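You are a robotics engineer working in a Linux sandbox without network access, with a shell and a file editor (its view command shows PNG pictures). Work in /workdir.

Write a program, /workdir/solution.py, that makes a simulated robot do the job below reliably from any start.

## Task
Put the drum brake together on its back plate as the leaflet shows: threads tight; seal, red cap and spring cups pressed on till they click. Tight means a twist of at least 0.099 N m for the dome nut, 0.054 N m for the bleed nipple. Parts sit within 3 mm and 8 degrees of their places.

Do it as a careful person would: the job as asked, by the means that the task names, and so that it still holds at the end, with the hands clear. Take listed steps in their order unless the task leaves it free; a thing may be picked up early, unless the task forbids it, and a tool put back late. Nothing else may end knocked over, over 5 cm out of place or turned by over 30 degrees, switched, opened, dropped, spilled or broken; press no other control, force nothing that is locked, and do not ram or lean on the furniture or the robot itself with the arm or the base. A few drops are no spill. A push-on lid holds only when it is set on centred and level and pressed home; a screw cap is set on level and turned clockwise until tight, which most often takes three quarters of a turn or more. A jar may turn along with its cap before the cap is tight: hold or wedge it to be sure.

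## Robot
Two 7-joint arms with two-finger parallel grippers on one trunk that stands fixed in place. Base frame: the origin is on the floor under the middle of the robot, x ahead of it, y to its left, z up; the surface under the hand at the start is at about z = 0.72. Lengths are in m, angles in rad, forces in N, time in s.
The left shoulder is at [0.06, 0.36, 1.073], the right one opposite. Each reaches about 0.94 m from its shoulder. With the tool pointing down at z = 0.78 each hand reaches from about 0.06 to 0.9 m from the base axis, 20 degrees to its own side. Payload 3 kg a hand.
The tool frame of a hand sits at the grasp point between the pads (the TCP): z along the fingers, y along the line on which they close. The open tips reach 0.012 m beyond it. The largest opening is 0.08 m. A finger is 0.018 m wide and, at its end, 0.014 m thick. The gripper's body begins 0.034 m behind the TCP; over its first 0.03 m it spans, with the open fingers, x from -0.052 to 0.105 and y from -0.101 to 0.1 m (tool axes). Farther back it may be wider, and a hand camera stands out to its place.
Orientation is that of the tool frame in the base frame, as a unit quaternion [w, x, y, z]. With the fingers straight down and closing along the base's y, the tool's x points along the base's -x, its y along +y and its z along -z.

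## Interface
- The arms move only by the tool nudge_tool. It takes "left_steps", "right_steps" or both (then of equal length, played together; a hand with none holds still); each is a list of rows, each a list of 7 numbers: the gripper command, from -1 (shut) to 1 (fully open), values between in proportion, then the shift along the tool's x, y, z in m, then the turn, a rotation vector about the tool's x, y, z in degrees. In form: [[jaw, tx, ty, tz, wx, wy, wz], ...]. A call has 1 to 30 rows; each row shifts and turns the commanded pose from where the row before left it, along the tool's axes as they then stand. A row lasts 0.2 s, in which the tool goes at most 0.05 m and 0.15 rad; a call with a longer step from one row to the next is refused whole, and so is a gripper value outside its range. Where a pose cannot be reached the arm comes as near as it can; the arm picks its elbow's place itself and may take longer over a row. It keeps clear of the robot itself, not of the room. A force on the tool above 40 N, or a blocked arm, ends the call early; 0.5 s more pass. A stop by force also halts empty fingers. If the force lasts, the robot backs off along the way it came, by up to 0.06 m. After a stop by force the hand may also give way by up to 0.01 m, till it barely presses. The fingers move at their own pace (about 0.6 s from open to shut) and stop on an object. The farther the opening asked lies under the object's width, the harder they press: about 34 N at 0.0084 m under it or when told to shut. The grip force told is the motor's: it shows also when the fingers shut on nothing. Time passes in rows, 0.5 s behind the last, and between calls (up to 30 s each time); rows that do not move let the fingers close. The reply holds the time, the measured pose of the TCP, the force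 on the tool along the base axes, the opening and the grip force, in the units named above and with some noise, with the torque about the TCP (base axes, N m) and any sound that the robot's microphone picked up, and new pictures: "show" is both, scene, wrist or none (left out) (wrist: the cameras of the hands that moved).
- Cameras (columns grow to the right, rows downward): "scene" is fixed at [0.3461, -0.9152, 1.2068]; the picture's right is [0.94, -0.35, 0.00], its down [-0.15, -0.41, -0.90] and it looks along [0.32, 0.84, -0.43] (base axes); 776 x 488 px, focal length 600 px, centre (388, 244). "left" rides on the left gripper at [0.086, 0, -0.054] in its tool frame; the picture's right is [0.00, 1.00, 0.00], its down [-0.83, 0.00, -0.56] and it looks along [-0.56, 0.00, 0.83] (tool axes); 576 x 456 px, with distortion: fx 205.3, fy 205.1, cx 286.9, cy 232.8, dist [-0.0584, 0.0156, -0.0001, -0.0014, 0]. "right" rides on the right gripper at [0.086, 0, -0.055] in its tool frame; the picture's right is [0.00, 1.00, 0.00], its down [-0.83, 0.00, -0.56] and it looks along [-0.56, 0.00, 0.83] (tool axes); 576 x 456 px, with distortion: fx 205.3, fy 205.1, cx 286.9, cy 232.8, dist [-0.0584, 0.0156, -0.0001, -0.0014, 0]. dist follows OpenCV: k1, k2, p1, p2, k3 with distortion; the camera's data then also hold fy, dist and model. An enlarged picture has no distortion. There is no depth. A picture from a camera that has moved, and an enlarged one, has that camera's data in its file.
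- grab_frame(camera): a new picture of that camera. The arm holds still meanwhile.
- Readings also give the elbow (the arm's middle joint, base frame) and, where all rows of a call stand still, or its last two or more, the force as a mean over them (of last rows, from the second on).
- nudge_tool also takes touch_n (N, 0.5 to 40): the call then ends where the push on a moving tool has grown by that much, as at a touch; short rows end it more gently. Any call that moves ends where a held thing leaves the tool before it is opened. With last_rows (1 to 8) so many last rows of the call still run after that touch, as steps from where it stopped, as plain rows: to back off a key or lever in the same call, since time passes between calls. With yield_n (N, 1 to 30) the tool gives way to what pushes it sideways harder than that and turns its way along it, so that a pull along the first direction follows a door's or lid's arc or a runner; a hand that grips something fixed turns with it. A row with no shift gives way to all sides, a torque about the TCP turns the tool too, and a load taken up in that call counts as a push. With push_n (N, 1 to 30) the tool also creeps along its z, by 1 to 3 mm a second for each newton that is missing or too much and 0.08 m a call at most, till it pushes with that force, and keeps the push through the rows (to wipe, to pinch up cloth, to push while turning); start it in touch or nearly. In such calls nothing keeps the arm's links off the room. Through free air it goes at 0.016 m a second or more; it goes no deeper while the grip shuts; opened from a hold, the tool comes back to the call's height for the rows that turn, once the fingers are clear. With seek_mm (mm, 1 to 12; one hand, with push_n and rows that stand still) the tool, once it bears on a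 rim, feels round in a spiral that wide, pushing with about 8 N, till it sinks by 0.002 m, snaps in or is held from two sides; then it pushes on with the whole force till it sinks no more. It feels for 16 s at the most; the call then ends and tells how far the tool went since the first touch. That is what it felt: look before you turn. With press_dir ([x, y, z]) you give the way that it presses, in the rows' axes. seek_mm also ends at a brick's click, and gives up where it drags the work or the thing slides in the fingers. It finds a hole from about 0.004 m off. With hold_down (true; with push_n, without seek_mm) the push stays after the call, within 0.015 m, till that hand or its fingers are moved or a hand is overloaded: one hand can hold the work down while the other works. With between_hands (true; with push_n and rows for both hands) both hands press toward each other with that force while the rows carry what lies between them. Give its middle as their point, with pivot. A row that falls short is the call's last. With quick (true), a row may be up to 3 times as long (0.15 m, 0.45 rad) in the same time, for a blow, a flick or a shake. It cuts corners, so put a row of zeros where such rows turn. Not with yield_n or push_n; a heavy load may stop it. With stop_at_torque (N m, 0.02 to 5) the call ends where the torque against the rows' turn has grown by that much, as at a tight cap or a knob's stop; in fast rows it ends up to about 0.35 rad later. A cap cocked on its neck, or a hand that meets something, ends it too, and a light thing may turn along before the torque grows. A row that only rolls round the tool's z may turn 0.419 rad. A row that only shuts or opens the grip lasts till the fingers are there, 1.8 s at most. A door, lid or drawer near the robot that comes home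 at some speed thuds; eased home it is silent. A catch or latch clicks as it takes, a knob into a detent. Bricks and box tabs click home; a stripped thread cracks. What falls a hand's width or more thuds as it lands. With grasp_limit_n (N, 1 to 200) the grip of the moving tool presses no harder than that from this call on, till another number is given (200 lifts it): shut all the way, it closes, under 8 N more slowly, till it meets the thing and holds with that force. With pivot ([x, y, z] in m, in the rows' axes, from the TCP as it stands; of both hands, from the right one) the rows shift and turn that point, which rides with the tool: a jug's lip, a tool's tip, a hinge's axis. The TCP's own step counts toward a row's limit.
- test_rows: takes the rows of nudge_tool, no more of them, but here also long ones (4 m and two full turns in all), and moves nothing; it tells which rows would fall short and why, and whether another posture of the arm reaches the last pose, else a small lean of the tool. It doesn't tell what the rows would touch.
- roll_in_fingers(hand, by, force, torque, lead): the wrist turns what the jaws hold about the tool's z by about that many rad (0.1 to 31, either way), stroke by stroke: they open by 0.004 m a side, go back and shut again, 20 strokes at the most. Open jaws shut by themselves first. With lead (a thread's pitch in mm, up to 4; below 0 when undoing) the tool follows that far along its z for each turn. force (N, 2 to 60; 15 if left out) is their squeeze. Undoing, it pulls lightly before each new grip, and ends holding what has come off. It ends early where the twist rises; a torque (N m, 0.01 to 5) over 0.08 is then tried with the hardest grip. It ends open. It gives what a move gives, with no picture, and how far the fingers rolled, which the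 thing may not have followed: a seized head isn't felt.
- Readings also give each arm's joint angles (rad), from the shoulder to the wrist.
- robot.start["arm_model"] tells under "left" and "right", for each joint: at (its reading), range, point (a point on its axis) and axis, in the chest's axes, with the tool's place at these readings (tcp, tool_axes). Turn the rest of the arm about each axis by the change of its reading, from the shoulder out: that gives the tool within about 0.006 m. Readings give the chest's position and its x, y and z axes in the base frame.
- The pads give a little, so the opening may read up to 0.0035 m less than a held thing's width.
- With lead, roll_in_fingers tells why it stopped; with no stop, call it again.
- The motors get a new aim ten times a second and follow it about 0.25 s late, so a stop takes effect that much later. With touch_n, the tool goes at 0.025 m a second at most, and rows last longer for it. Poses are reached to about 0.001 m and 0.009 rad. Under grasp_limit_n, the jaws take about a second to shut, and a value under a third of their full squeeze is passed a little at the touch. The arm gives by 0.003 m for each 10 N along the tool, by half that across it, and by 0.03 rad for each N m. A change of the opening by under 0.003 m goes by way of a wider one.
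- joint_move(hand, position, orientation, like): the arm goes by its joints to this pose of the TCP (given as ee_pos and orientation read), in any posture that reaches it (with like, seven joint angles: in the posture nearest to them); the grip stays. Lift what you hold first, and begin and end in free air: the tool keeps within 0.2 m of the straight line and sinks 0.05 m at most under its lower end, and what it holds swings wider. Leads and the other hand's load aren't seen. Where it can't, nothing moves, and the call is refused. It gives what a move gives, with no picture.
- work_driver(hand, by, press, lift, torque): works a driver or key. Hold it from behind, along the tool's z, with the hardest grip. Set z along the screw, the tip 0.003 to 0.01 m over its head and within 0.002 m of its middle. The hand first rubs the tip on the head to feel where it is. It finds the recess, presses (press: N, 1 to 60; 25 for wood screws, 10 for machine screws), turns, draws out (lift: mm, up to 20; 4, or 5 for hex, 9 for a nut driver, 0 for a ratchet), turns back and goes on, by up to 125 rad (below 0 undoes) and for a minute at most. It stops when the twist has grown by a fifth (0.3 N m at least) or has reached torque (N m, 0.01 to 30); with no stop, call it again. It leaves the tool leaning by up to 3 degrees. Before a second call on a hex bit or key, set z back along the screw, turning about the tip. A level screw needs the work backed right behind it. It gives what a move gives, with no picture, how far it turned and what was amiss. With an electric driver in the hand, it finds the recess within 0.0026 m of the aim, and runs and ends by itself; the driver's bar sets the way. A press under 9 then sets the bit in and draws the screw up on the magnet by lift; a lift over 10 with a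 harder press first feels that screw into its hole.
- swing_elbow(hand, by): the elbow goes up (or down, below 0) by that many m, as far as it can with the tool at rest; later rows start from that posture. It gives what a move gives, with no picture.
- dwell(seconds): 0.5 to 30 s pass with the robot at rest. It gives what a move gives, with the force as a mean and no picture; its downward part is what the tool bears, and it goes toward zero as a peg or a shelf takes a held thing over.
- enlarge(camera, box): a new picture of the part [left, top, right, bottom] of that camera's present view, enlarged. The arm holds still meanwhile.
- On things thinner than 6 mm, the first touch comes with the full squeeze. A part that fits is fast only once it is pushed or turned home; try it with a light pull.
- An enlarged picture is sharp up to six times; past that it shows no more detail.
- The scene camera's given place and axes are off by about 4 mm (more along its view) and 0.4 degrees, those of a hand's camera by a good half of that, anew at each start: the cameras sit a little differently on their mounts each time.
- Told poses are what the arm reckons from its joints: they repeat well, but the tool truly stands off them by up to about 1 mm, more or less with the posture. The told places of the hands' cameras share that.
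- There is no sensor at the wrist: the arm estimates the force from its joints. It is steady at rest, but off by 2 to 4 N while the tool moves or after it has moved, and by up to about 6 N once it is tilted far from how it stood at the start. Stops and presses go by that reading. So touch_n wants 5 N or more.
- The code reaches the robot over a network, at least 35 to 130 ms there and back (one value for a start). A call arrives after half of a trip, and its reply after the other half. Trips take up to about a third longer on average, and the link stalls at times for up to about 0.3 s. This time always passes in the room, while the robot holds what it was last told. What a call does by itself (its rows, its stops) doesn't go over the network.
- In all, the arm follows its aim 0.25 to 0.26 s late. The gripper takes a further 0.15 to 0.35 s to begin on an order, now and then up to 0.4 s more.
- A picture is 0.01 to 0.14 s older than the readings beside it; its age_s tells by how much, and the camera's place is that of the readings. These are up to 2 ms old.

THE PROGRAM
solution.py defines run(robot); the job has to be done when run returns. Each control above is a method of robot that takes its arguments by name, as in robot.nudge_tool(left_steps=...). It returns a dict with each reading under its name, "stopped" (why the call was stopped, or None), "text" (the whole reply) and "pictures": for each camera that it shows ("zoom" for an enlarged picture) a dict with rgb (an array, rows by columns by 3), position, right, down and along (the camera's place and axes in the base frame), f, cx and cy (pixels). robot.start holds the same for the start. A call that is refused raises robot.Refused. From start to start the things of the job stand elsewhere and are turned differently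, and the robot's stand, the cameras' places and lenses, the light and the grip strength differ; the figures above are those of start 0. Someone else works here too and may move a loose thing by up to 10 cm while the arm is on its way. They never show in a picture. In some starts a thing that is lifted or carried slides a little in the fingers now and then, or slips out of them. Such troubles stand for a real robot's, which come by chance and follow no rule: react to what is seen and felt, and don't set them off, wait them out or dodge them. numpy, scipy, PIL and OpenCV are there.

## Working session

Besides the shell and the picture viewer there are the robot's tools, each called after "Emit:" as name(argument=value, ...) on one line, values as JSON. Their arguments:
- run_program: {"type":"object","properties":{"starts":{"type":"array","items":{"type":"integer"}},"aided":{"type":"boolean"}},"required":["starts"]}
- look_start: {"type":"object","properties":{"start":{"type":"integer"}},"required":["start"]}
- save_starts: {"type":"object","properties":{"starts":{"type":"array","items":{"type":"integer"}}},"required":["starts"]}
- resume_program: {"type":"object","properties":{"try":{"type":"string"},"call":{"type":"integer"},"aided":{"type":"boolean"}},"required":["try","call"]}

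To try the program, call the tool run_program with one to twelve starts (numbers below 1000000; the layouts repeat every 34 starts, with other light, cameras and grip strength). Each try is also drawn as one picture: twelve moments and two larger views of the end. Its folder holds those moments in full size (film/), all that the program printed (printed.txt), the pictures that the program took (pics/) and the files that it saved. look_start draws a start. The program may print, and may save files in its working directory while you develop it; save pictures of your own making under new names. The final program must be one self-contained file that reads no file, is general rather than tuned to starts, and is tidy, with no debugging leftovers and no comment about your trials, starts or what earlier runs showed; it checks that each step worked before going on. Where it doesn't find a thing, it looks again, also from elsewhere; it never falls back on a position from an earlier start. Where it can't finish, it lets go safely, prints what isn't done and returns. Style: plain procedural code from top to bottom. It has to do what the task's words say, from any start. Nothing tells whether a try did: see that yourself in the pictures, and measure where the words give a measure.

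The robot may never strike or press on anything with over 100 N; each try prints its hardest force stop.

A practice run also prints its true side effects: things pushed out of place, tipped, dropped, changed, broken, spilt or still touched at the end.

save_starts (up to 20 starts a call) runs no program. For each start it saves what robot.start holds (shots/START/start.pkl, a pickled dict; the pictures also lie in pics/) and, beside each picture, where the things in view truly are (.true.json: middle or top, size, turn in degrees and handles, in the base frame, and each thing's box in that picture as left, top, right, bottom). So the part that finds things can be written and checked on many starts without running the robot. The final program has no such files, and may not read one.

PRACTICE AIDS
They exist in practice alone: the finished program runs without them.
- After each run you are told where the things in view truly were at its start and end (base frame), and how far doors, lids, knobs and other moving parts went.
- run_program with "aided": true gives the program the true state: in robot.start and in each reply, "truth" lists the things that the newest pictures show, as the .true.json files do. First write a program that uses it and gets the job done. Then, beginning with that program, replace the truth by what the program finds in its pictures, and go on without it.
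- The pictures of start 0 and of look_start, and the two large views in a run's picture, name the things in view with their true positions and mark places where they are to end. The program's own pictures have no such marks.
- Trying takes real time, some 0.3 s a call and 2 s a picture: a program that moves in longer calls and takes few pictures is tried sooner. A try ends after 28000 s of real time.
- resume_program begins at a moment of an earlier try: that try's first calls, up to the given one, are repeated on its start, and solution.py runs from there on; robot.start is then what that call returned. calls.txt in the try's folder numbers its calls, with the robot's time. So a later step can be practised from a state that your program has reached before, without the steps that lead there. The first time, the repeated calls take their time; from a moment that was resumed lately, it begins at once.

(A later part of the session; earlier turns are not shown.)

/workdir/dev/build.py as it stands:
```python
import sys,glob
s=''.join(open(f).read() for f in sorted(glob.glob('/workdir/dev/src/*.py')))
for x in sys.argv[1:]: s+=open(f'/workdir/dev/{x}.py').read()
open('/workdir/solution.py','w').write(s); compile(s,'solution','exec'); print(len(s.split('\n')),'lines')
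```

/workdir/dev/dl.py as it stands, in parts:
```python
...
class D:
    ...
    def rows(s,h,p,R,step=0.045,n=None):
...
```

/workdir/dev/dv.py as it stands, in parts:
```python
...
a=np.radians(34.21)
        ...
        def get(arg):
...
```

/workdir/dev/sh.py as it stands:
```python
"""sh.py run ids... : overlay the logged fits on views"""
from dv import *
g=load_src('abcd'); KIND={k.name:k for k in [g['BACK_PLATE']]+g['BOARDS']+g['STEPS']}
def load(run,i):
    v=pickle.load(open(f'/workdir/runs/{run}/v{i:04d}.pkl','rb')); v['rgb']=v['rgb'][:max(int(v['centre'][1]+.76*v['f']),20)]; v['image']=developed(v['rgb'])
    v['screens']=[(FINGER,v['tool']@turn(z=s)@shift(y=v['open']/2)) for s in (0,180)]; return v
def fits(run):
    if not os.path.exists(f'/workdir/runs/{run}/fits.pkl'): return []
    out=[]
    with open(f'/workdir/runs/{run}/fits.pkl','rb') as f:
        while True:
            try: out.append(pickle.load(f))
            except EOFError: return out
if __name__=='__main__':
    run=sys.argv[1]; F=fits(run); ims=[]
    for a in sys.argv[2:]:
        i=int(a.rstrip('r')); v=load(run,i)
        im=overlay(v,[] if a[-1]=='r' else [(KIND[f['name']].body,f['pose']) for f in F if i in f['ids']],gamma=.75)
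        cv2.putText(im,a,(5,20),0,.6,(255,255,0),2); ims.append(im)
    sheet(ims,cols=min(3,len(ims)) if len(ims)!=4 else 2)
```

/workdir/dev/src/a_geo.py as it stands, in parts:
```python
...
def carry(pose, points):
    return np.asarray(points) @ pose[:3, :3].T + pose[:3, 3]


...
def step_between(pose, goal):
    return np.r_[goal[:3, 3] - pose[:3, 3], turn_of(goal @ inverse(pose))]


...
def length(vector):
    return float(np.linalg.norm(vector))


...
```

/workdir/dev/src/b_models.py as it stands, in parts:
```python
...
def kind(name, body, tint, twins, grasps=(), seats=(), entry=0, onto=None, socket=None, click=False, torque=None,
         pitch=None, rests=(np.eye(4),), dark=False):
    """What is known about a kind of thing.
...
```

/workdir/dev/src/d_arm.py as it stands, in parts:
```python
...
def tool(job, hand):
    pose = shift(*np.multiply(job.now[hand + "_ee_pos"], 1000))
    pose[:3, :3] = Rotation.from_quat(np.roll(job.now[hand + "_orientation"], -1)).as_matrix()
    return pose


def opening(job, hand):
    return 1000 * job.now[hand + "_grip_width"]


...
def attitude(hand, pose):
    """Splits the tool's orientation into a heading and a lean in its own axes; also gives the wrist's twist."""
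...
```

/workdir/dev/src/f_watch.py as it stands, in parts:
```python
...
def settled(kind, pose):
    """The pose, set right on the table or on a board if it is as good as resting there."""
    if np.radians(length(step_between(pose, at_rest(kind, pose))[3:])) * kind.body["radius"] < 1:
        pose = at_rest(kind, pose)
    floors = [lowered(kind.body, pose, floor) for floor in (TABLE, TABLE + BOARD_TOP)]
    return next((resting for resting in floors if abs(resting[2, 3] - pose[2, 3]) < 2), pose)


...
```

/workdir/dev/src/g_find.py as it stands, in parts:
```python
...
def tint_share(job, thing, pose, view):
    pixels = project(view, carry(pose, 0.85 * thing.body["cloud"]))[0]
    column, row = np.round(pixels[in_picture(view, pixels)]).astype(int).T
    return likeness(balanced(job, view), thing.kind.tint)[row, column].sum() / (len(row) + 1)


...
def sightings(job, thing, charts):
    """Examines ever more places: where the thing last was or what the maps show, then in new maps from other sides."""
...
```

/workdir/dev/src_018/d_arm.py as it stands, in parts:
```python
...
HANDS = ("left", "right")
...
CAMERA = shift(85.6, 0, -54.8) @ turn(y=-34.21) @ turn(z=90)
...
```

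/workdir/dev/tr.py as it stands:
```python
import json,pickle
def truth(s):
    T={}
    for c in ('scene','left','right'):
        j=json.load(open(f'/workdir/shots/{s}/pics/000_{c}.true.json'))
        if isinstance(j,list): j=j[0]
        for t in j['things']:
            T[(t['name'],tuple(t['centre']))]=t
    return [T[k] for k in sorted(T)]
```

```bash
cd /workdir/dev; cat > hook.py <<'EOF'

# ======== dev hook
import pickle as _pk, time as _tm, sys as _sys, re as _re
np.set_printoptions(precision=2,suppress=True,linewidth=200)
_log=open('log.txt','w'); _n=[0]; _seen=[]; _J=[None]
def _say(*a):
    _print(*a,file=_log,flush=True)
_print=print
def print(*a,**k):
    _say('##',*[round(float(x),2) if isinstance(x,float) else x for x in a],f'[c{_n[0]}]')
    if str(a[0]).startswith(('Not done','The brake')): _print(*a)
def _state(job):
    return [(t.kind.name,t.pose,t.seat is not None,t.missing) for t in job.things]
_order=order
def order(job,control,**k):
    _J[0]=job; t=_tm.time(); err=None
    try: r=_order(job,control,**k)
    except Setback as e:
        if 'refused' in str(e):
            _say('REFUSED',control,repr(e)[:300]); raise
        err=e; r=job.now
    _n[0]+=1
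    h=k.get('hand') or k.get('camera') or ('left' if 'left_steps' in k else 'right' if 'right_steps' in k else job.busy)
    if control not in('enlarge','grab_frame') and h in HANDS:
        o={a:(b if not a.endswith('steps') else len(b)) for a,b in k.items() if a not in('press_dir','hand')}
        extra=[l for l in r['text'].split('\n') if not _re.match(r'(left|right)(_| joints allow)|time:|chest',l)]
        _say(f'c{_n[0]} t{r.get("time",0):.0f} {control[:5]}',' '.join(f'{a}={b:.3g}' if isinstance(b,float) else f'{a}={b}' for a,b in o.items()),tool(job,h)[:3,3],'F',np.array(job.now[h+'_force']).round(1),f'w{opening(job,h):.1f}',' | '.join(extra)[:330])
    if err: raise err
    return r
_look=look
def look(job,hand,point,size):
    v=_look(job,hand,point,size); v['id']=_n[0]; _seen.append(_n[0])
    _pk.dump(dict({k:x for k,x in v.items() if k not in('image','screens')},tool=tool(job,hand),open=opening(job,hand),hand=hand,state=_state(job),white=dict(job.white),
                  things=[(t.kind.name,t.pose,t.seat is not None) for t in job.things if not t.missing]),open(f'v{_n[0]:04d}.pkl','wb'))
    return v
def _dump(**d):
    with open('fits.pkl','ab') as f: _pk.dump(d,f)
_refit=refit
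def refit(job,thing,views,give,families,*a,**k):
    t=_tm.process_time(); pose,met=_refit(job,thing,views,give,families,*a,**k)
    _say(f'   fit {thing.kind.name} v{[v["id"] for v in views]} {_sys._getframe(1).f_code.co_name} met {met:.2f} step',step_between(thing.pose,pose),'at',pose[:3,3],f'{_tm.process_time()-t:.1f}s')
    _dump(name=thing.kind.name,ids=[v['id'] for v in views],before=thing.pose,pose=pose,met=met,by=_sys._getframe(1).f_code.co_name)
    return pose,met
_best_fit=best_fit; _last={}
def best_fit(job,thing,starts,rise,views):
    t=_tm.process_time(); pose,met=_best_fit(job,thing,starts,rise,views)
    _last.update(met=met,views=views,cpu=_tm.process_time()-t); return pose,met
_examine=examine
def examine(job,thing,starts,rise,swing):
    sure,pose=_examine(job,thing,starts,rise,swing); views=_last['views']
    tint=np.mean([tint_share(job,thing,pose,v) for v in views])
    _say(f'   exam {thing.kind.name} v{[v["id"] for v in views]} sure {sure:.2f} met {_last["met"]:.2f} tint {tint:.2f} at',pose[:3,3].round(1),'up',pose[2,:3],f'{_last["cpu"]:.1f}s')
    _dump(name=thing.kind.name,ids=[v['id'] for v in views],before=starts[0],starts=starts,rise=rise,pose=pose,met=_last['met'],sure=sure,tint=tint,by='examine')
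    return sure,pose
_find=find
def find(job,thing,charts):
    _find(job,thing,charts); _say('#> found',thing.kind.name,thing.pose[:3,3].round(1),'up',thing.pose[2,:3],f'[c{_n[0]}]')
    _dump(name=thing.kind.name,ids=[],pose=thing.pose,met=0,by='find',call=_n[0])
_calibrate=calibrate
def calibrate(job,hand):
    ok=_calibrate(job,hand); _say('calib',hand,ok,step_between(CAMERA,job.camera[hand])); return ok
_install=install
def install(job,thing,seat):
    print('==',thing.kind.name,thing.pose[:3,3].round()); return _install(job,thing,seat)
_restand=restand
def restand(job,thing,*a,**k):
    print('restand?',thing.kind.name); t=_tm.process_time(); r=_restand(job,thing,*a,**k); print('restood',r,f'{_tm.process_time()-t:.0f}s'); return r
_grip=grip
def grip(job,thing,goals,**k):
    h=_grip(job,thing,goals,**k); _say('   gripped',thing.kind.name,h.hand,'width',h.width,'att',*[np.round(x) for x in attitude(h.hand,h.pose)],'place',h.place[:3,3]); return h
_run=run
def run(robot):
    try: _run(robot)
    except Exception:
        import traceback; _say('## CRASH',traceback.format_exc()); _print(traceback.format_exc()[-600:])
    _say('## end',f'cpu {_tm.process_time():.0f}s',f'sim {_J[0].now["time"]:.0f}s')
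EOF
cat > surv.py <<'EOF'

# ======== survey only, examining more than needed
import itertools as _it
def find(job,thing,charts):
    surest,pose=0,None
    n=1 if thing is job.plate else 2 if not thing.kind.seats or thing.body['radius']>30 else 3
    for k,(sure,place) in enumerate(sightings(job,thing,charts)):
        if sure>surest: surest,pose=sure,place
        if k+1>=n and surest>LIKELY or k>=2: break
    if surest>0.3:
        thing.pose,thing.missing=settled(thing.kind,pose),False
        _say('#> found',thing.kind.name,thing.pose[:3,3].round(1),'up',thing.pose[2,:3],f'{surest:.2f}',f'[c{_n[0]}]')
        _dump(name=thing.kind.name,ids=[],pose=thing.pose,met=surest,by='find',call=_n[0])
    else: _say('#> NOT found',thing.kind.name)
def bring_plate(job): pass
def fit_part(job,kind,seat): pass
EOF
cat dv.py; python3 build.py hook surv; cat ../runs/018_start0/printed.txt | head; ls ../runs/018_start0 | head -20; python3 - <<'EOF'
import sys; sys.path.insert(0,'/workdir/dev')
from tr import truth
for t in truth(14): print(t)
EOF
```

```text
import pickle,sys,glob,json,os,time
import numpy as np, cv2
from PIL import Image
def load_src(names=None):
    g={}
    for f in sorted(glob.glob('/workdir/dev/src/*.py')):
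        if names is None or os.path.basename(f)[0] in names: exec(compile(open(f).read(),f,'exec'),g)
    return g
globals().update({k:v for k,v in load_src('abc').items() if not k.startswith('__')})
a=np.radians(34.21)
MOUNT=np.eye(4); MOUNT[:3,:3]=np.array([[0,1,0],[-np.cos(a),0,-np.sin(a)],[-np.sin(a),0,np.cos(a)]]).T; MOUNT[:3,3]=85.6,0,-54.8
def ldview(f,mount=MOUNT,local=False):
    z=pickle.load(open(f,'rb'))
    Rc=np.array([z['right'],z['down'],z['along']]).T; u,s,vt=np.linalg.svd(Rc); Rc=u@vt
    T=np.eye(4)
    if z.get('hand','scene')=='scene':
        P=np.eye(4);P[:3,:3]=Rc;P[:3,3]=np.array(z['position'])*1e3
    else:
        if not local: T[:3,:3]=Rc@MOUNT[:3,:3].T; T[:3,3]=z['tool'][0]*1e3
        P=T@mount
    return dict(rgb=z['rgb'],image=developed(z['rgb']),pose=P,f=z['f'],centre=np.array([z['cx'],z['cy']])-0.5,tool=T,screens=[],hand=z.get('hand'),told=np.array(z['position'])*1e3,file=f)
def overlay(view,items,sc=1,screens=(),gamma=1):
    im=view['rgb']
    if gamma!=1: im=(255*(im/255.)**gamma).astype(np.uint8)
    im=cv2.resize(im,None,fx=sc,fy=sc,interpolation=cv2.INTER_CUBIC)
    for body,pose in items:
        seen,c=edges_in_view(body,pose,view,[*screens,*view['screens']],most=3000)
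        if len(seen)==0: continue
        px,n,_=edge_pixels(body,pose,view,seen)
        o,s=edge_peaks(view,px,n,3); m=(s*np.exp(-.5*(o/1.0)**2)).max(1)
        for p,mm in zip(px,m):
            cv2.circle(im,tuple(np.round(((p+.5)*sc-.5)*16).astype(int)),16,(0,255,0) if mm>.35 else (255,0,255),-1,cv2.LINE_AA,4)
    return im
def sheet(ims,out='/workdir/dev/m.png',cols=3,scale=1):
    h=max(i.shape[0] for i in ims);w=max(i.shape[1] for i in ims)
    M=np.zeros((h*((len(ims)+cols-1)//cols),w*cols,3),np.uint8)
    for k,i in enumerate(ims): M[h*(k//cols):h*(k//cols)+i.shape[0],w*(k%cols):w*(k%cols)+i.shape[1]]=i
    if scale!=1: M=cv2.resize(M,None,fx=scale,fy=scale,interpolation=cv2.INTER_AREA)
    Image.fromarray(M).save(out)
def ray(view,uv):
    d=np.r_[(np.array(uv,float)-view['centre'])/view['f'],1]; return view['pose'][:3,3],unit(view['pose'][:3,:3]@d)
def tri(obs):
    A=np.zeros((3,3));b=np.zeros(3)
    for o,d in obs:
        M=np.eye(3)-np.outer(d,d);A+=M;b+=M@o
    p=np.linalg.solve(A,b); return p,[round(length(np.cross(p-o,d)),2) for o,d in obs]
def onz(view,uv,z):
    o,d=ray(view,uv); return o+d*(z-o[2])/d[2]
np.set_printoptions(precision=2,suppress=True,linewidth=170)
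from scipy.spatial import cKDTree
def calib(builder,dims,free,sets,widths=(1,.6,.4,.25,.15,.1,.1),sig=1.0,viewgive=None,verbose=True):
    """sets: list of dict(pose,views,give,[arg]); joint fit of dims, poses and (optionally) per-view camera offsets"""
    dims=dict(dims); d0=dict(dims); K=len(free)
    for s in sets: s.setdefault('belief',s['pose'].copy())
    for width in widths:
        cache={}
        def get(arg):
            if arg not in cache:
                mk=lambda d: builder(d,arg) if arg is not None else builder(d)
                b=mk(dims); key=lambda b:np.c_[b['points'],b['along']*3,b['one'],b['other']]
                D=[]
                for k in free:
                    b2=mk({**dims,k:dims[k]+0.01}); dist,i=cKDTree(key(b2)).query(key(b))
                    dd=(b2['points'][i]-b['points']); dd-=b['along']*np.sum(dd*b['along'],1)[:,None]
                    dd[np.linalg.norm(dd,axis=1)>0.04]=0
                    D.append(dd/0.01)
                cache[arg]=b,np.array(D).reshape(K,len(b['points']),3)
            return cache[arg]
        rows=[]; n=K+6*len(sets)
        for si,s in enumerate(sets):
            for v in s['views']:
                b,D=get(v.get('arg'))
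                seen,c=edges_in_view(b,s['pose'],v,v['screens'],most=900)
                if len(seen)<6: continue
                px,nr,ef=edge_pixels(b,s['pose'],v,seen); scale=v['f']/project(v,s['pose'][:3,3])[1]
                o,st=edge_peaks(v,px,nr,int(min(2.5*width*scale+3,50)))
                Jd=np.einsum('knj,nj->nk',D[:,seen]@s['pose'][:3,:3].T,ef[:,:3])
                idx=np.r_[np.arange(K),K+6*si+np.arange(6)]; J=np.c_[Jd,ef]
                if viewgive is not None: idx=np.r_[idx,n+np.arange(3)]; J=np.c_[J,-ef[:,:3]]; v.setdefault('off',np.zeros(3)); n+=3
                rows.append((idx,J,o,st,scale,v,np.where(c,1,.5)))
        step=np.zeros(n)
        for it in range(3):
            A=np.zeros((n,n));g=np.zeros(n)
            for k,name in enumerate(free): A[k,k]=1/sig**2; g[k]=(d0[name]-dims[name])/sig**2
            for si,s in enumerate(sets):
                i=K+6*si+np.arange(6); A[i,i]=1/np.square(s['give']); g[i]=step_between(s['pose'],s['belief'])/np.square(s['give'])
            for idx,J,o,st,scale,v,worth in rows:
                blur=max(width*scale,.8); votes=st*np.exp(-.5*((o-(J@step[idx])[:,None])/blur)**2); tot=votes.sum(1)+1e-9
                w=worth*tot/(tot+.15)/(.7*blur)**2*min(1,200/len(tot))
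                A[np.ix_(idx,idx)]+=J.T@(J*w[:,None]); g[idx]+=J.T@(w*np.sum(votes*o,1)/tot); v['met']=votes.max(1)@worth/worth.sum()
                if viewgive is not None: i=idx[-3:]; A[i,i]+=1/viewgive**2; g[i]-=v['off']/viewgive**2
            step=np.linalg.solve(A,g)
        for k,name in enumerate(free): dims[name]+=step[k]
        for si,s in enumerate(sets): s['pose']=nudged(s['pose'],step[K+6*si:K+6*si+6])
        if viewgive is not None:
            for idx,J,o,st,scale,v,worth in rows: v['off']+=step[idx[-3:]]; v['pose']=shift(*step[idx[-3:]])@v['pose']
    sd=np.sqrt(np.diag(np.linalg.inv(A)))
    if verbose:
        print(' '.join(f'{k}={dims[k]:.2f}({sd[i]:.2f})' for i,k in enumerate(free)))
        print('met',np.array([r[5]['met'] for r in rows]))
    return dims
STARTS=[0,3,6,11,14,17,18,19]
import re
MOUNTS=pickle.load(open('/workdir/dev/mounts.pkl','rb'))
def cv(f):
    f=f if f.startswith('/') else '/workdir/runs/'+f
    s=int(re.search(r'_start(\d+)',f).group(1)); h=pickle.load(open(f,'rb')).get('hand','scene')
    return ldview(f,MOUNTS.get((s,h),MOUNT))
1770 lines
calls.txt
film
film.png
fits.pkl
log.txt
pics
printed.txt
solution.py
v0002.pkl
v0003.pkl
v0005.pkl
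v0006.pkl
v0009.pkl
v0011.pkl
v0013.pkl
v0015.pkl
v0017.pkl
v0019.pkl
v0021.pkl
v0024.pkl
{'name': 'adjuster strut', 'centre': [0.652, 0.203, 0.729], 'size': [0.12, 0.02, 0.023], 'yaw': -5.0, 'tilt': 50, 'foot_top_z': [0.714, 0.744], 'box': [441, 209, 473, 255]}
{'name': 'anchor link', 'centre': [0.705, -0.283, 0.741], 'size': [0.066, 0.022, 0.004], 'yaw': -90.0, 'tilt': 0, 'foot_top_z': [0.739, 0.743], 'box': [233, 250, 263, 259]}
{'name': 'bleed nipple', 'centre': [0.593, -0.083, 0.726], 'size': [0.014, 0.012, 0.023], 'yaw': 147.0, 'tilt': 90, 'foot_top_z': [0.717, 0.735], 'box': [334, 204, 345, 212]}
{'name': 'brake back plate', 'centre': [0.776, 0.099, 0.75], 'size': [0.196, 0.196, 0.06], 'yaw': -90.0, 'tilt': 0, 'foot_top_z': [0.72, 0.78], 'box': [361, 245, 442, 299]}
{'name': 'brake shoe', 'centre': [0.634, 0.478, 0.744], 'size': [0.078, 0.148, 0.03], 'yaw': 102.0, 'tilt': 180, 'foot_top_z': [0.729, 0.759], 'box': [562, 238, 581, 258]}
{'name': 'brake shoe', 'centre': [0.653, 0.388, 0.744], 'size': [0.078, 0.148, 0.03], 'yaw': -78.0, 'tilt': 0, 'foot_top_z': [0.729, 0.759], 'box': [513, 207, 578, 265]}
{'name': 'dome nut', 'centre': [0.772, -0.381, 0.728], 'size': [0.016, 0.014, 0.017], 'yaw': 150.0, 'tilt': 0, 'foot_top_z': [0.72, 0.737], 'box': [210, 267, 217, 274]}
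{'name': 'dome nut', 'centre': [0.778, -0.062, 0.728], 'size': [0.016, 0.014, 0.017], 'yaw': 141.0, 'tilt': 0, 'foot_top_z': [0.72, 0.737], 'box': [334, 269, 340, 276]}
{'name': 'dust cap', 'centre': [0.56, -0.241, 0.727], 'size': [0.013, 0.013, 0.014], 'yaw': 24.0, 'tilt': 0, 'foot_top_z': [0.72, 0.734], 'box': [259, 190, 266, 197]}
{'name': 'hub seal', 'centre': [0.57, 0.014, 0.726], 'size': [0.043, 0.042, 0.012], 'yaw': 87.0, 'tilt': 0, 'foot_top_z': [0.72, 0.732], 'box': [377, 188, 401, 210]}
{'name': 'shoe board', 'centre': [0.652, 0.392, 0.731], 'size': [0.28, 0.19, 0.023], 'yaw': -78.0, 'tilt': 0, 'foot_top_z': [0.72, 0.743], 'box': [461, 190, 581, 271]}
{'name': 'spring cup', 'centre': [0.645, -0.293, 0.739], 'size': [0.018, 0.018, 0.008], 'yaw': -90.0, 'tilt': 0, 'foot_top_z': [0.735, 0.743], 'box': [236, 228, 245, 237]}
{'name': 'spring cup', 'centre': [0.645, -0.231, 0.739], 'size': [0.018, 0.018, 0.008], 'yaw': -90.0, 'tilt': 0, 'foot_top_z': [0.735, 0.743], 'box': [265, 228, 274, 237]}
{'name': 'steady spring', 'centre': [0.525, 0.211, 0.727], 'size': [0.013, 0.013, 0.014], 'yaw': 111.0, 'tilt': 0, 'foot_top_z': [0.72, 0.734], 'box': [485, 175, 498, 184]}
{'name': 'steady spring', 'centre': [0.765, -0.162, 0.736], 'size': [0.013, 0.013, 0.014], 'yaw': -124.0, 'tilt': 0, 'foot_top_z': [0.729, 0.743], 'box': [296, 268, 302, 275]}
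{'name': 'wheel cylinder', 'centre': [0.679, -0.372, 0.742], 'size': [0.068, 0.026, 0.044], 'yaw': -90.0, 'tilt': 0, 'foot_top_z': [0.72, 0.764], 'box': [191, 238, 223, 254]}
```

Emit:
run_program(starts=[1,2,4,5,7,14,17,18])

```text
start 1: the program ran to its end; ended at 789 s after 301 calls; force stops 0; side effects: none; picture: runs/020_start1/film.png
truly, at the start (base frame, m): brake back plate middle [0.7, 0.08, 0.75], turned -90.0 degrees; brake shoe middle [0.608, 0.497, 0.744], turned 97.0 degrees; steady spring middle [0.488, -0.204, 0.727], turned -135.0 degrees; brake shoe middle [0.609, 0.373, 0.744], turned -77.0 degrees; steady spring middle [0.628, -0.144, 0.736], turned -95.0 degrees; adjuster strut middle [0.689, 0.212, 0.731], turned 5.0 degrees; anchor link middle [0.655, -0.283, 0.741], turned -90.0 degrees; wheel cylinder middle [0.7, -0.056, 0.742], turned -169.0 degrees; dome nut middle [0.486, 0.058, 0.728], turned -155.0 degrees; spring cup middle [0.595, -0.231, 0.739], turned -90.0 degrees; dome nut middle [0.672, -0.148, 0.737], turned 36.0 degrees; spring cup middle [0.595, -0.293, 0.739], turned -90.0 degrees; bleed nipple middle [0.508, -0.116, 0.731], turned 171.0 degrees; dust cap middle [0.708, -0.363, 0.727], turned 35.0 degrees; hub seal middle [0.826, -0.261, 0.726], turned 44.0 degrees; shoe board middle [0.618, 0.41, 0.731], turned -83.0 degrees
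truly, at the end (base frame, m): brake back plate middle [0.7, 0.08, 0.75], turned -90.0 degrees; brake shoe middle [0.608, 0.497, 0.744], turned 97.0 degrees; steady spring middle [0.488, -0.204, 0.727], turned -135.0 degrees; brake shoe middle [0.609, 0.373, 0.744], turned -77.0 degrees; steady spring middle [0.628, -0.144, 0.736], turned -95.0 degrees; adjuster strut middle [0.689, 0.212, 0.731], turned 5.0 degrees; anchor link middle [0.655, -0.283, 0.741], turned -90.0 degrees; wheel cylinder middle [0.7, -0.056, 0.742], turned -169.0 degrees; dome nut middle [0.486, 0.058, 0.728], turned -155.0 degrees; spring cup middle [0.595, -0.231, 0.739], turned -90.0 degrees; dome nut middle [0.672, -0.148, 0.737], turned 36.0 degrees; spring cup middle [0.595, -0.293, 0.739], turned -90.0 degrees; bleed nipple middle [0.508, -0.116, 0.731], turned 171.0 degrees; dust cap middle [0.708, -0.363, 0.727], turned 35.0 degrees; hub seal middle [0.826, -0.261, 0.726], turned 44.0 degrees; shoe board middle [0.618, 0.41, 0.731], turned -83.0 degrees
The brake is put together.

start 2: the program ran to its end; ended at 840 s after 333 calls; force stops 0; side effects: none; picture: runs/020_start2/film.png
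truly, at the start (base frame, m): brake back plate middle [0.824, -0.027, 0.75], turned 78.0 degrees; brake shoe middle [0.632, 0.342, 0.744], turned 87.0 degrees; steady spring middle [0.77, -0.219, 0.727], turned -42.0 degrees; brake shoe middle [0.627, 0.25, 0.744], turned -93.0 degrees; steady spring middle [0.524, -0.082, 0.727], turned 111.0 degrees; adjuster strut middle [0.589, 0.132, 0.738], turned -107.0 degrees; anchor link middle [0.655, -0.383, 0.741], turned -90.0 degrees; wheel cylinder middle [0.531, -0.457, 0.742], turned -58.0 degrees; dome nut middle [0.592, -0.084, 0.728], turned 32.0 degrees; spring cup middle [0.595, -0.331, 0.739], turned -90.0 degrees; dome nut middle [0.645, -0.117, 0.728], turned -60.0 degrees; spring cup middle [0.595, -0.393, 0.739], turned -90.0 degrees; bleed nipple middle [0.669, -0.329, 0.74], turned -155.0 degrees; dust cap middle [0.524, -0.386, 0.727], turned -63.0 degrees; hub seal middle [0.531, -0.152, 0.726], turned 57.0 degrees; shoe board middle [0.627, 0.254, 0.731], turned -93.0 degrees
truly, at the end (base frame, m): brake back plate middle [0.824, -0.027, 0.75], turned 78.0 degrees; brake shoe middle [0.632, 0.342, 0.744], turned 87.0 degrees; steady spring middle [0.77, -0.219, 0.727], turned -42.0 degrees; brake shoe middle [0.627, 0.25, 0.744], turned -93.0 degrees; steady spring middle [0.524, -0.082, 0.727], turned 111.0 degrees; adjuster strut middle [0.589, 0.132, 0.738], turned -107.0 degrees; anchor link middle [0.655, -0.383, 0.741], turned -90.0 degrees; wheel cylinder middle [0.531, -0.457, 0.742], turned -58.0 degrees; dome nut middle [0.592, -0.084, 0.728], turned 32.0 degrees; spring cup middle [0.595, -0.331, 0.739], turned -90.0 degrees; dome nut middle [0.645, -0.117, 0.728], turned -60.0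 degrees; spring cup middle [0.595, -0.393, 0.739], turned -90.0 degrees; bleed nipple middle [0.669, -0.329, 0.74], turned -155.0 degrees; dust cap middle [0.524, -0.386, 0.727], turned -63.0 degrees; hub seal middle [0.531, -0.152, 0.726], turned 57.0 degrees; spring board middle [0.655, -0.3, 0.729], turned -90.0 degrees
The brake is put together.

start 4: the program ran to its end; ended at 741 s after 275 calls; force stops 0; side effects: none; picture: runs/020_start4/film.png
truly, at the start (base frame, m): brake back plate middle [0.499, -0.062, 0.75], turned -174.0 degrees; brake shoe middle [0.597, 0.296, 0.744], turned 85.0 degrees; steady spring middle [0.517, -0.252, 0.736], turned -53.0 degrees; brake shoe middle [0.59, 0.205, 0.744], turned -95.0 degrees; steady spring middle [0.682, -0.072, 0.727], turned 41.0 degrees; adjuster strut middle [0.579, 0.428, 0.731], turned 132.0 degrees; anchor link middle [0.605, -0.433, 0.741], turned -90.0 degrees; wheel cylinder middle [0.458, -0.363, 0.742], turned -57.0 degrees; dome nut middle [0.791, -0.44, 0.728], turned 91.0 degrees; spring cup middle [0.545, -0.381, 0.739], turned -90.0 degrees; dome nut middle [0.628, -0.269, 0.737], turned -27.0 degrees; spring cup middle [0.545, -0.443, 0.739], turned -90.0 degrees; bleed nipple middle [0.575, -0.333, 0.74], turned 83.0 degrees; dust cap middle [0.634, -0.149, 0.727], turned 105.0 degrees; hub seal middle [0.368, -0.36, 0.726], turned 25.0 degrees; shoe board middle [0.59, 0.209, 0.731], turned -95.0 degrees
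truly, at the end (base frame, m): brake back plate middle [0.499, -0.062, 0.75], turned -174.0 degrees; brake shoe middle [0.597, 0.296, 0.744], turned 85.0 degrees; steady spring middle [0.517, -0.252, 0.736], turned -53.0 degrees; brake shoe middle [0.59, 0.205, 0.744], turned -95.0 degrees; steady spring middle [0.682, -0.072, 0.727], turned 41.0 degrees; adjuster strut middle [0.579, 0.428, 0.731], turned 132.0 degrees; anchor link middle [0.605, -0.433, 0.741], turned -90.0 degrees; wheel cylinder middle [0.458, -0.363, 0.742], turned -57.0 degrees; dome nut middle [0.791, -0.44, 0.728], turned 91.0 degrees; spring cup middle [0.545, -0.381, 0.739], turned -90.0 degrees; dome nut middle [0.628, -0.269, 0.737], turned -27.0 degrees; spring cup middle [0.545, -0.443, 0.739], turned -90.0 degrees; bleed nipple middle [0.575, -0.333, 0.74], turned 83.0 degrees; dust cap middle [0.634, -0.149, 0.727], turned 105.0 degrees; hub seal middle [0.368, -0.36, 0.726], turned 25.0 degrees; spring board middle [0.605, -0.35, 0.729], turned -90.0 degrees
The brake is put together.

start 5: the program ran to its end; ended at 830 s after 325 calls; force stops 0; side effects: none; picture: runs/020_start5/film.png
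truly, at the start (base frame, m): brake back plate middle [0.618, 0.065, 0.75], turned -90.0 degrees; brake shoe middle [0.523, 0.491, 0.744], turned 107.0 degrees; steady spring middle [0.804, -0.333, 0.727], turned -177.0 degrees; brake shoe middle [0.55, 0.404, 0.744], turned -73.0 degrees; steady spring middle [0.433, -0.21, 0.727], turned 105.0 degrees; adjuster strut middle [0.502, 0.266, 0.737], turned 139.0 degrees; anchor link middle [0.605, -0.283, 0.741], turned -90.0 degrees; wheel cylinder middle [0.693, -0.375, 0.742], turned 167.0 degrees; dome nut middle [0.813, -0.063, 0.728], turned -81.0 degrees; spring cup middle [0.545, -0.231, 0.739], turned -90.0 degrees; dome nut middle [0.482, 0.005, 0.728], turned -112.0 degrees; spring cup middle [0.545, -0.293, 0.739], turned -90.0 degrees; bleed nipple middle [0.547, -0.135, 0.74], turned 107.0 degrees; dust cap middle [0.493, -0.38, 0.727], turned 72.0 degrees; hub seal middle [0.826, 0.024, 0.726], turned 108.0 degrees; spring board middle [0.605, -0.2, 0.729], turned -90.0 degrees
truly, at the end (base frame, m): brake back plate middle [0.618, 0.065, 0.75], turned -90.0 degrees; brake shoe middle [0.523, 0.491, 0.744], turned 107.0 degrees; steady spring middle [0.804, -0.333, 0.727], turned -177.0 degrees; brake shoe middle [0.55, 0.404, 0.744], turned -73.0 degrees; steady spring middle [0.433, -0.21, 0.727], turned 105.0 degrees; adjuster strut middle [0.502, 0.266, 0.737], turned 139.0 degrees; anchor link middle [0.605, -0.283, 0.741], turned -90.0 degrees; wheel cylinder middle [0.602, -0.398, 0.733], turned -179.0 degrees; dome nut middle [0.813, -0.063, 0.728], turned -81.0 degrees; spring cup middle [0.545, -0.231, 0.739], turned -90.0 degrees; dome nut middle [0.482, 0.005, 0.728], turned -112.0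 degrees; spring cup middle [0.545, -0.293, 0.739], turned -90.0 degrees; bleed nipple middle [0.547, -0.135, 0.74], turned 107.0 degrees; dust cap middle [0.493, -0.38, 0.727], turned 72.0 degrees; hub seal middle [0.826, 0.024, 0.726], turned 108.0 degrees; shoe board middle [0.549, 0.407, 0.731], turned -73.0 degrees
The brake is put together.

start 7: the program ran to its end; ended at 781 s after 308 calls; force stops 0; side effects: none; picture: runs/020_start7/film.png
truly, at the start (base frame, m): brake back plate middle [0.668, 0.0, 0.75], turned -93.0 degrees; brake shoe middle [0.593, 0.36, 0.744], turned 91.0 degrees; steady spring middle [0.368, -0.31, 0.727], turned -50.0 degrees; brake shoe middle [0.593, 0.268, 0.744], turned -90.0 degrees; steady spring middle [0.694, -0.293, 0.736], turned -157.0 degrees; adjuster strut middle [0.513, 0.134, 0.739], turned -168.0 degrees; anchor link middle [0.605, -0.383, 0.741], turned -90.0 degrees; wheel cylinder middle [0.62, -0.154, 0.742], turned 6.0 degrees; dome nut middle [0.741, -0.459, 0.728], turned 161.0 degrees; spring cup middle [0.545, -0.331, 0.739], turned -90.0 degrees; dome nut middle [0.432, -0.134, 0.728], turned -83.0 degrees; spring cup middle [0.545, -0.393, 0.739], turned -90.0 degrees; bleed nipple middle [0.764, -0.293, 0.731], turned -122.0 degrees; dust cap middle [0.401, -0.398, 0.727], turned -54.0 degrees; hub seal middle [0.472, -0.249, 0.726], turned -9.0 degrees; spring board middle [0.605, -0.3, 0.729], turned -90.0 degrees
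truly, at the end (base frame, m): brake back plate middle [0.668, 0.0, 0.75], turned -93.0 degrees; brake shoe middle [0.593, 0.36, 0.744], turned 91.0 degrees; steady spring middle [0.368, -0.31, 0.727], turned -50.0 degrees; brake shoe middle [0.593, 0.268, 0.744], turned -90.0 degrees; steady spring middle [0.694, -0.293, 0.736], turned -157.0 degrees; adjuster strut middle [0.513, 0.134, 0.739], turned -168.0 degrees; anchor link middle [0.605, -0.383, 0.741], turned -90.0 degrees; wheel cylinder middle [0.62, -0.154, 0.742], turned 6.0 degrees; dome nut middle [0.741, -0.459, 0.728], turned 161.0 degrees; spring cup middle [0.545, -0.331, 0.739], turned -90.0 degrees; dome nut middle [0.432, -0.134, 0.728], turned -83.0 degrees; spring cup middle [0.545, -0.393, 0.739], turned -90.0 degrees; bleed nipple middle [0.764, -0.293, 0.731], turned -122.0 degrees; dust cap middle [0.401, -0.398, 0.727], turned -54.0 degrees; hub seal middle [0.472, -0.249, 0.726], turned -9.0 degrees; spring board middle [0.605, -0.3, 0.729], turned -90.0 degrees
The brake is put together.

start 14: the program ran to its end; ended at 802 s after 299 calls; force stops 0; side effects: none; picture: runs/020_start14/film.png
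truly, at the start (base frame, m): brake back plate middle [0.776, 0.099, 0.75], turned -90.0 degrees; brake shoe middle [0.634, 0.478, 0.744], turned 102.0 degrees; steady spring middle [0.525, 0.211, 0.727], turned 111.0 degrees; brake shoe middle [0.653, 0.388, 0.744], turned -78.0 degrees; steady spring middle [0.765, -0.162, 0.736], turned -124.0 degrees; adjuster strut middle [0.652, 0.203, 0.729], turned -5.0 degrees; anchor link middle [0.705, -0.283, 0.741], turned -90.0 degrees; wheel cylinder middle [0.679, -0.372, 0.742], turned -90.0 degrees; dome nut middle [0.778, -0.062, 0.728], turned 141.0 degrees; spring cup middle [0.645, -0.231, 0.739], turned -90.0 degrees; dome nut middle [0.772, -0.381, 0.728], turned 150.0 degrees; spring cup middle [0.645, -0.293, 0.739], turned -90.0 degrees; bleed nipple middle [0.593, -0.083, 0.726], turned 147.0 degrees; dust cap middle [0.56, -0.241, 0.727], turned 24.0 degrees; hub seal middle [0.57, 0.014, 0.726], turned 87.0 degrees; shoe board middle [0.652, 0.392, 0.731], turned -78.0 degrees
truly, at the end (base frame, m): brake back plate middle [0.776, 0.099, 0.75], turned -90.0 degrees; brake shoe middle [0.634, 0.478, 0.744], turned 102.0 degrees; steady spring middle [0.525, 0.211, 0.727], turned 111.0 degrees; brake shoe middle [0.653, 0.388, 0.744], turned -78.0 degrees; steady spring middle [0.765, -0.162, 0.736], turned -124.0 degrees; adjuster strut middle [0.652, 0.203, 0.729], turned -5.0 degrees; anchor link middle [0.705, -0.283, 0.741], turned -90.0 degrees; wheel cylinder middle [0.679, -0.372, 0.742], turned -90.0 degrees; dome nut middle [0.778, -0.062, 0.728], turned 141.0 degrees; spring cup middle [0.645, -0.231, 0.739], turned -90.0 degrees; dome nut middle [0.772, -0.381, 0.728], turned 150.0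 degrees; spring cup middle [0.645, -0.293, 0.739], turned -90.0 degrees; bleed nipple middle [0.593, -0.083, 0.726], turned 147.0 degrees; dust cap middle [0.56, -0.241, 0.727], turned 24.0 degrees; hub seal middle [0.57, 0.014, 0.726], turned 87.0 degrees; shoe board middle [0.652, 0.392, 0.731], turned -78.0 degrees
The brake is put together.

start 17: the program ran to its end; ended at 852 s after 348 calls; force stops 0; side effects: none; picture: runs/020_start17/film.png
truly, at the start (base frame, m): brake back plate middle [0.757, -0.061, 0.75], turned -150.0 degrees; brake shoe middle [0.61, 0.323, 0.744], turned 89.0 degrees; steady spring middle [0.5, -0.102, 0.727], turned 122.0 degrees; brake shoe middle [0.609, 0.231, 0.744], turned -91.0 degrees; steady spring middle [0.577, -0.197, 0.727], turned 68.0 degrees; adjuster strut middle [0.632, 0.12, 0.745], turned 0.0 degrees; anchor link middle [0.655, -0.433, 0.741], turned -90.0 degrees; wheel cylinder middle [0.802, -0.262, 0.742], turned 31.0 degrees; dome nut middle [0.716, -0.182, 0.727], turned 71.0 degrees; spring cup middle [0.595, -0.381, 0.739], turned -90.0 degrees; dome nut middle [0.648, -0.216, 0.728], turned 3.0 degrees; spring cup middle [0.595, -0.443, 0.739], turned -90.0 degrees; bleed nipple middle [0.501, -0.239, 0.731], turned 111.0 degrees; dust cap middle [0.529, -0.308, 0.727], turned -73.0 degrees; hub seal middle [0.475, -0.369, 0.726], turned 109.0 degrees; shoe board middle [0.609, 0.235, 0.731], turned -91.0 degrees
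truly, at the end (base frame, m): brake back plate middle [0.757, -0.061, 0.75], turned -150.0 degrees; brake shoe middle [0.61, 0.323, 0.744], turned 89.0 degrees; steady spring middle [0.5, -0.102, 0.727], turned 122.0 degrees; brake shoe middle [0.609, 0.231, 0.744], turned -91.0 degrees; steady spring middle [0.577, -0.197, 0.727], turned 68.0 degrees; adjuster strut middle [0.632, 0.12, 0.745], turned 0.0 degrees; anchor link middle [0.655, -0.433, 0.741], turned -90.0 degrees; wheel cylinder middle [0.802, -0.262, 0.742], turned 31.0 degrees; dome nut middle [0.716, -0.182, 0.727], turned 71.0 degrees; spring cup middle [0.595, -0.381, 0.739], turned -90.0 degrees; dome nut middle [0.648, -0.216, 0.728], turned 3.0 degrees; spring cup middle [0.595, -0.443, 0.739], turned -90.0 degrees; bleed nipple middle [0.501, -0.239, 0.731], turned 111.0 degrees; dust cap middle [0.529, -0.308, 0.727], turned -73.0 degrees; hub seal middle [0.475, -0.369, 0.726], turned 109.0 degrees; spring board middle [0.655, -0.35, 0.729], turned -90.0 degrees
The brake is put together.

start 18: the program ran to its end; ended at 836 s after 323 calls; force stops 0; side effects: none; picture: runs/020_start18/film.png
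truly, at the start (base frame, m): brake back plate middle [0.545, 0.033, 0.75], turned 24.0 degrees; brake shoe middle [0.655, 0.418, 0.744], turned 90.0 degrees; steady spring middle [0.556, -0.123, 0.726], turned 89.0 degrees; brake shoe middle [0.655, 0.272, 0.745], turned -141.0 degrees; steady spring middle [0.834, 0.042, 0.727], turned 84.0 degrees; adjuster strut middle [0.755, 0.106, 0.731], turned 163.0 degrees; anchor link middle [0.655, -0.333, 0.741], turned -90.0 degrees; wheel cylinder middle [0.517, -0.316, 0.742], turned 52.0 degrees; dome nut middle [0.616, -0.111, 0.727], turned 161.0 degrees; spring cup middle [0.595, -0.281, 0.739], turned -90.0 degrees; dome nut middle [0.795, -0.226, 0.728], turned 100.0 degrees; spring cup middle [0.595, -0.343, 0.739], turned -90.0 degrees; bleed nipple middle [0.621, -0.174, 0.74], turned 97.0 degrees; dust cap middle [0.747, 0.002, 0.727], turned -118.0 degrees; hub seal middle [0.715, -0.249, 0.735], turned 170.0 degrees; shoe board middle [0.655, 0.33, 0.731], turned -90.0 degrees
truly, at the end (base frame, m): brake back plate middle [0.545, 0.033, 0.75], turned 24.0 degrees; brake shoe middle [0.655, 0.418, 0.744], turned 90.0 degrees; steady spring middle [0.556, -0.123, 0.726], turned 89.0 degrees; brake shoe middle [0.655, 0.272, 0.745], turned -141.0 degrees; steady spring middle [0.834, 0.042, 0.727], turned 84.0 degrees; adjuster strut middle [0.755, 0.106, 0.731], turned 163.0 degrees; anchor link middle [0.655, -0.333, 0.741], turned -90.0 degrees; wheel cylinder middle [0.517, -0.316, 0.742], turned 52.0 degrees; dome nut middle [0.616, -0.111, 0.727], turned 161.0 degrees; spring cup middle [0.595, -0.281, 0.739], turned -90.0 degrees; dome nut middle [0.795, -0.226, 0.728], turned 100.0 degrees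; spring cup middle [0.595, -0.343, 0.739], turned -90.0 degrees; bleed nipple middle [0.621, -0.174, 0.74], turned 97.0 degrees; dust cap middle [0.747, 0.002, 0.727], turned -118.0 degrees; hub seal middle [0.715, -0.249, 0.735], turned 170.0 degrees; shoe board middle [0.655, 0.33, 0.731], turned -90.0 degrees
The brake is put together.
```

```bash
cd /workdir/dev; cat > t30.py <<'EOF'
from sh import *
from tr import truth
NM={'back plate':'brake back plate'}
run=sys.argv[1]; rows={}
for d in sorted(glob.glob(f'/workdir/runs/{run}_start*')):
    r=os.path.basename(d); s=int(r.split('start')[1]); T=truth(s%34); F=fits(r); out=[]
    for f in F:
        ts=[t for t in T if t['name']==NM.get(f['name'],f['name'])]
        if not ts: continue
        b=KIND[f['name']].body; P=b['points']; mid=carry(f['pose'],(P.min(0)+P.max(0))/2)
        e=min((mid-np.array(t['centre'])*1e3 for t in ts),key=length)
        if f['by']=='examine': rows.setdefault(f['name'],[]).append((length(e),f['sure'],f['met'],f['tint'],s,f['ids'][0]))
        if f['by']=='find' and length(e)>1.8: out.append(f"{f['name']} e={e.round(1)} {f['met']:.2f}")
    print(r,len([f for f in F if f['by']=='find']),'; '.join(out))
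for k,v in rows.items():
    print(k); 
    print('   true ',' '.join(f'{x[1]:.2f}/{x[3]:.1f}' for x in sorted(v,key=lambda x:x[1]) if x[0]<5))
    print('   false',' '.join(f'{x[1]:.2f}/{x[3]:.1f}({x[4]}:{x[5]})' for x in sorted(v,key=lambda x:-x[1])[:] if x[0]>=5 and x[1]>.25), 'n',sum(x[0]>=5 for x in v))
EOF
python3 t30.py 020; grep -h '## \|NOT' ../runs/020_start*/log.txt | cut -c1-150
```

```text
020_start1 16 
020_start14 17 
020_start17 17 dome nut e=[-2.1 -3.1  3.4] 0.33
020_start18 17 dome nut e=[ 0.3 -0.3  2.7] 0.68; dome nut e=[2.5 0.1 0.1] 0.56
020_start2 17 
020_start4 17 
020_start5 17 spring board e=[-0.9 -0.6  1.8] 0.56
020_start7 17 adjuster strut e=[-0.9 -2.7 -2.2] 0.40
back plate
   true  0.58/0.8 0.64/0.9 0.69/0.9 0.70/0.9 0.71/0.9 0.71/0.9 0.71/1.0 0.74/0.9
   false  n 0
shoe board
   true  0.58/0.6 0.62/0.7 0.63/0.6 0.68/0.6 0.73/0.6 0.75/0.6
   false 0.33/0.4(2:72) n 6
brake shoe
   true  0.00/0.9 0.00/0.9 0.00/0.9 0.00/0.9 0.00/0.9 0.00/0.7 0.00/0.8 0.65/0.8 0.66/0.9 0.66/0.9 0.67/0.9 0.67/0.8 0.69/0.9 0.69/0.7 0.70/0.9 0.70/0.9 0.70/0.9 0.70/0.8 0.71/0.8 0.72/0.9 0.72/0.9 0.72/0.9 0.73/0.9 0.73/0.8 0.74/0.9 0.74/0.7 0.75/0.7 0.76/0.8 0.76/0.9 0.77/0.9 0.79/0.8
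   false 0.29/0.7(4:93) n 1
anchor link
   true  0.54/0.8 0.58/0.8 0.64/0.7 0.73/0.5 0.74/0.7 0.75/0.8 0.78/0.8 0.81/0.8
   false 0.29/0.9(14:102) 0.28/0.9(2:105) 0.27/0.6(1:102) n 8
adjuster strut
   true  0.40/0.5 0.58/0.6 0.59/0.7 0.62/0.7 0.62/0.5 0.66/0.6 0.69/0.7 0.70/0.7
   false  n 9
wheel cylinder
   true  0.20/0.9 0.57/0.8 0.60/0.8 0.62/0.9 0.65/0.9 0.66/0.9 0.67/0.8 0.68/0.9 0.74/0.9
   false  n 7
hub seal
   true  0.63/0.6 0.64/0.6 0.68/0.6 0.68/0.5 0.69/0.5 0.69/0.4 0.79/0.5 0.81/0.6
   false  n 16
steady spring
   true  0.00/0.6 0.00/0.6 0.00/0.7 0.00/0.6 0.00/0.7 0.48/0.6 0.48/0.7 0.51/0.7 0.52/0.5 0.53/0.6 0.53/0.4 0.53/0.6 0.54/0.5 0.54/0.7 0.56/0.7 0.56/0.7 0.57/0.5 0.57/0.5 0.58/0.5 0.59/0.6 0.59/0.5 0.60/0.6 0.62/0.4 0.63/0.7 0.63/0.7 0.64/0.7 0.64/0.4 0.65/0.6 0.66/0.7 0.68/0.6 0.68/0.6 0.70/0.6 0.70/0.7 0.71/0.7 0.73/0.6 0.73/0.6 0.75/0.6 0.75/0.6
   false 0.34/0.8(5:205) n 10
dust cap
   true  0.31/0.6 0.67/0.6 0.69/0.6 0.74/0.6 0.74/0.7 0.75/0.6 0.75/0.7 0.80/0.7 0.86/0.7 0.86/0.7 0.87/0.6 0.87/0.7
   false  n 12
spring cup
   true  0.40/0.4 0.50/0.6 0.54/0.7 0.54/0.7 0.54/0.6 0.55/0.7 0.56/0.7 0.58/0.5 0.59/0.6 0.59/0.7 0.59/0.5 0.60/0.5 0.61/0.7 0.61/0.6 0.62/0.7 0.62/0.6 0.62/0.7 0.63/0.6 0.63/0.5 0.63/0.5 0.63/0.5 0.64/0.7 0.64/0.7 0.64/0.7 0.64/0.7
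   false 0.59/0.7(1:224) 0.34/0.7(5:263) 0.33/0.7(5:248) 0.29/0.9(14:239) 0.29/0.9(14:229) 0.29/0.6(2:244) 0.28/0.8(4:221) 0.28/0.4(2:258) n 23
dome nut
   true  0.00/0.8 0.00/0.7 0.00/0.7 0.26/0.5 0.30/0.7 0.35/0.7 0.53/0.7 0.54/0.7 0.56/0.7 0.56/0.6 0.56/0.7 0.58/0.5 0.59/0.7 0.59/0.7 0.60/0.7 0.60/0.8 0.61/0.7 0.63/0.7 0.64/0.7 0.64/0.7 0.65/0.8 0.65/0.7 0.66/0.6 0.67/0.7 0.68/0.7 0.68/0.7 0.69/0.7
   false 0.52/0.5(18:286) 0.49/0.5(18:272) 0.33/0.7(17:308) n 21
bleed nipple
   true  0.55/0.3 0.55/0.4 0.57/0.6 0.57/0.6 0.59/0.8 0.60/0.5 0.62/0.4 0.64/0.4 0.64/0.8 0.67/0.8 0.73/0.7 0.75/0.8
   false 0.25/0.4(5:317) 0.25/0.7(7:305) n 12
spring board
   true  0.52/0.8 0.56/0.8
   false  n 2
#> NOT found dome nut
## The brake is put together. [c301]
## end cpu 250s sim 789s
## The brake is put together. [c299]
## end cpu 257s sim 802s
## The brake is put together. [c348]
## end cpu 260s sim 852s
## The brake is put together. [c323]
## end cpu 259s sim 836s
## The brake is put together. [c333]
## end cpu 254s sim 840s
## The brake is put together. [c275]
## end cpu 258s sim 741s
## The brake is put together. [c325]
## end cpu 259s sim 830s
## The brake is put together. [c308]
## end cpu 257s sim 781s
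```

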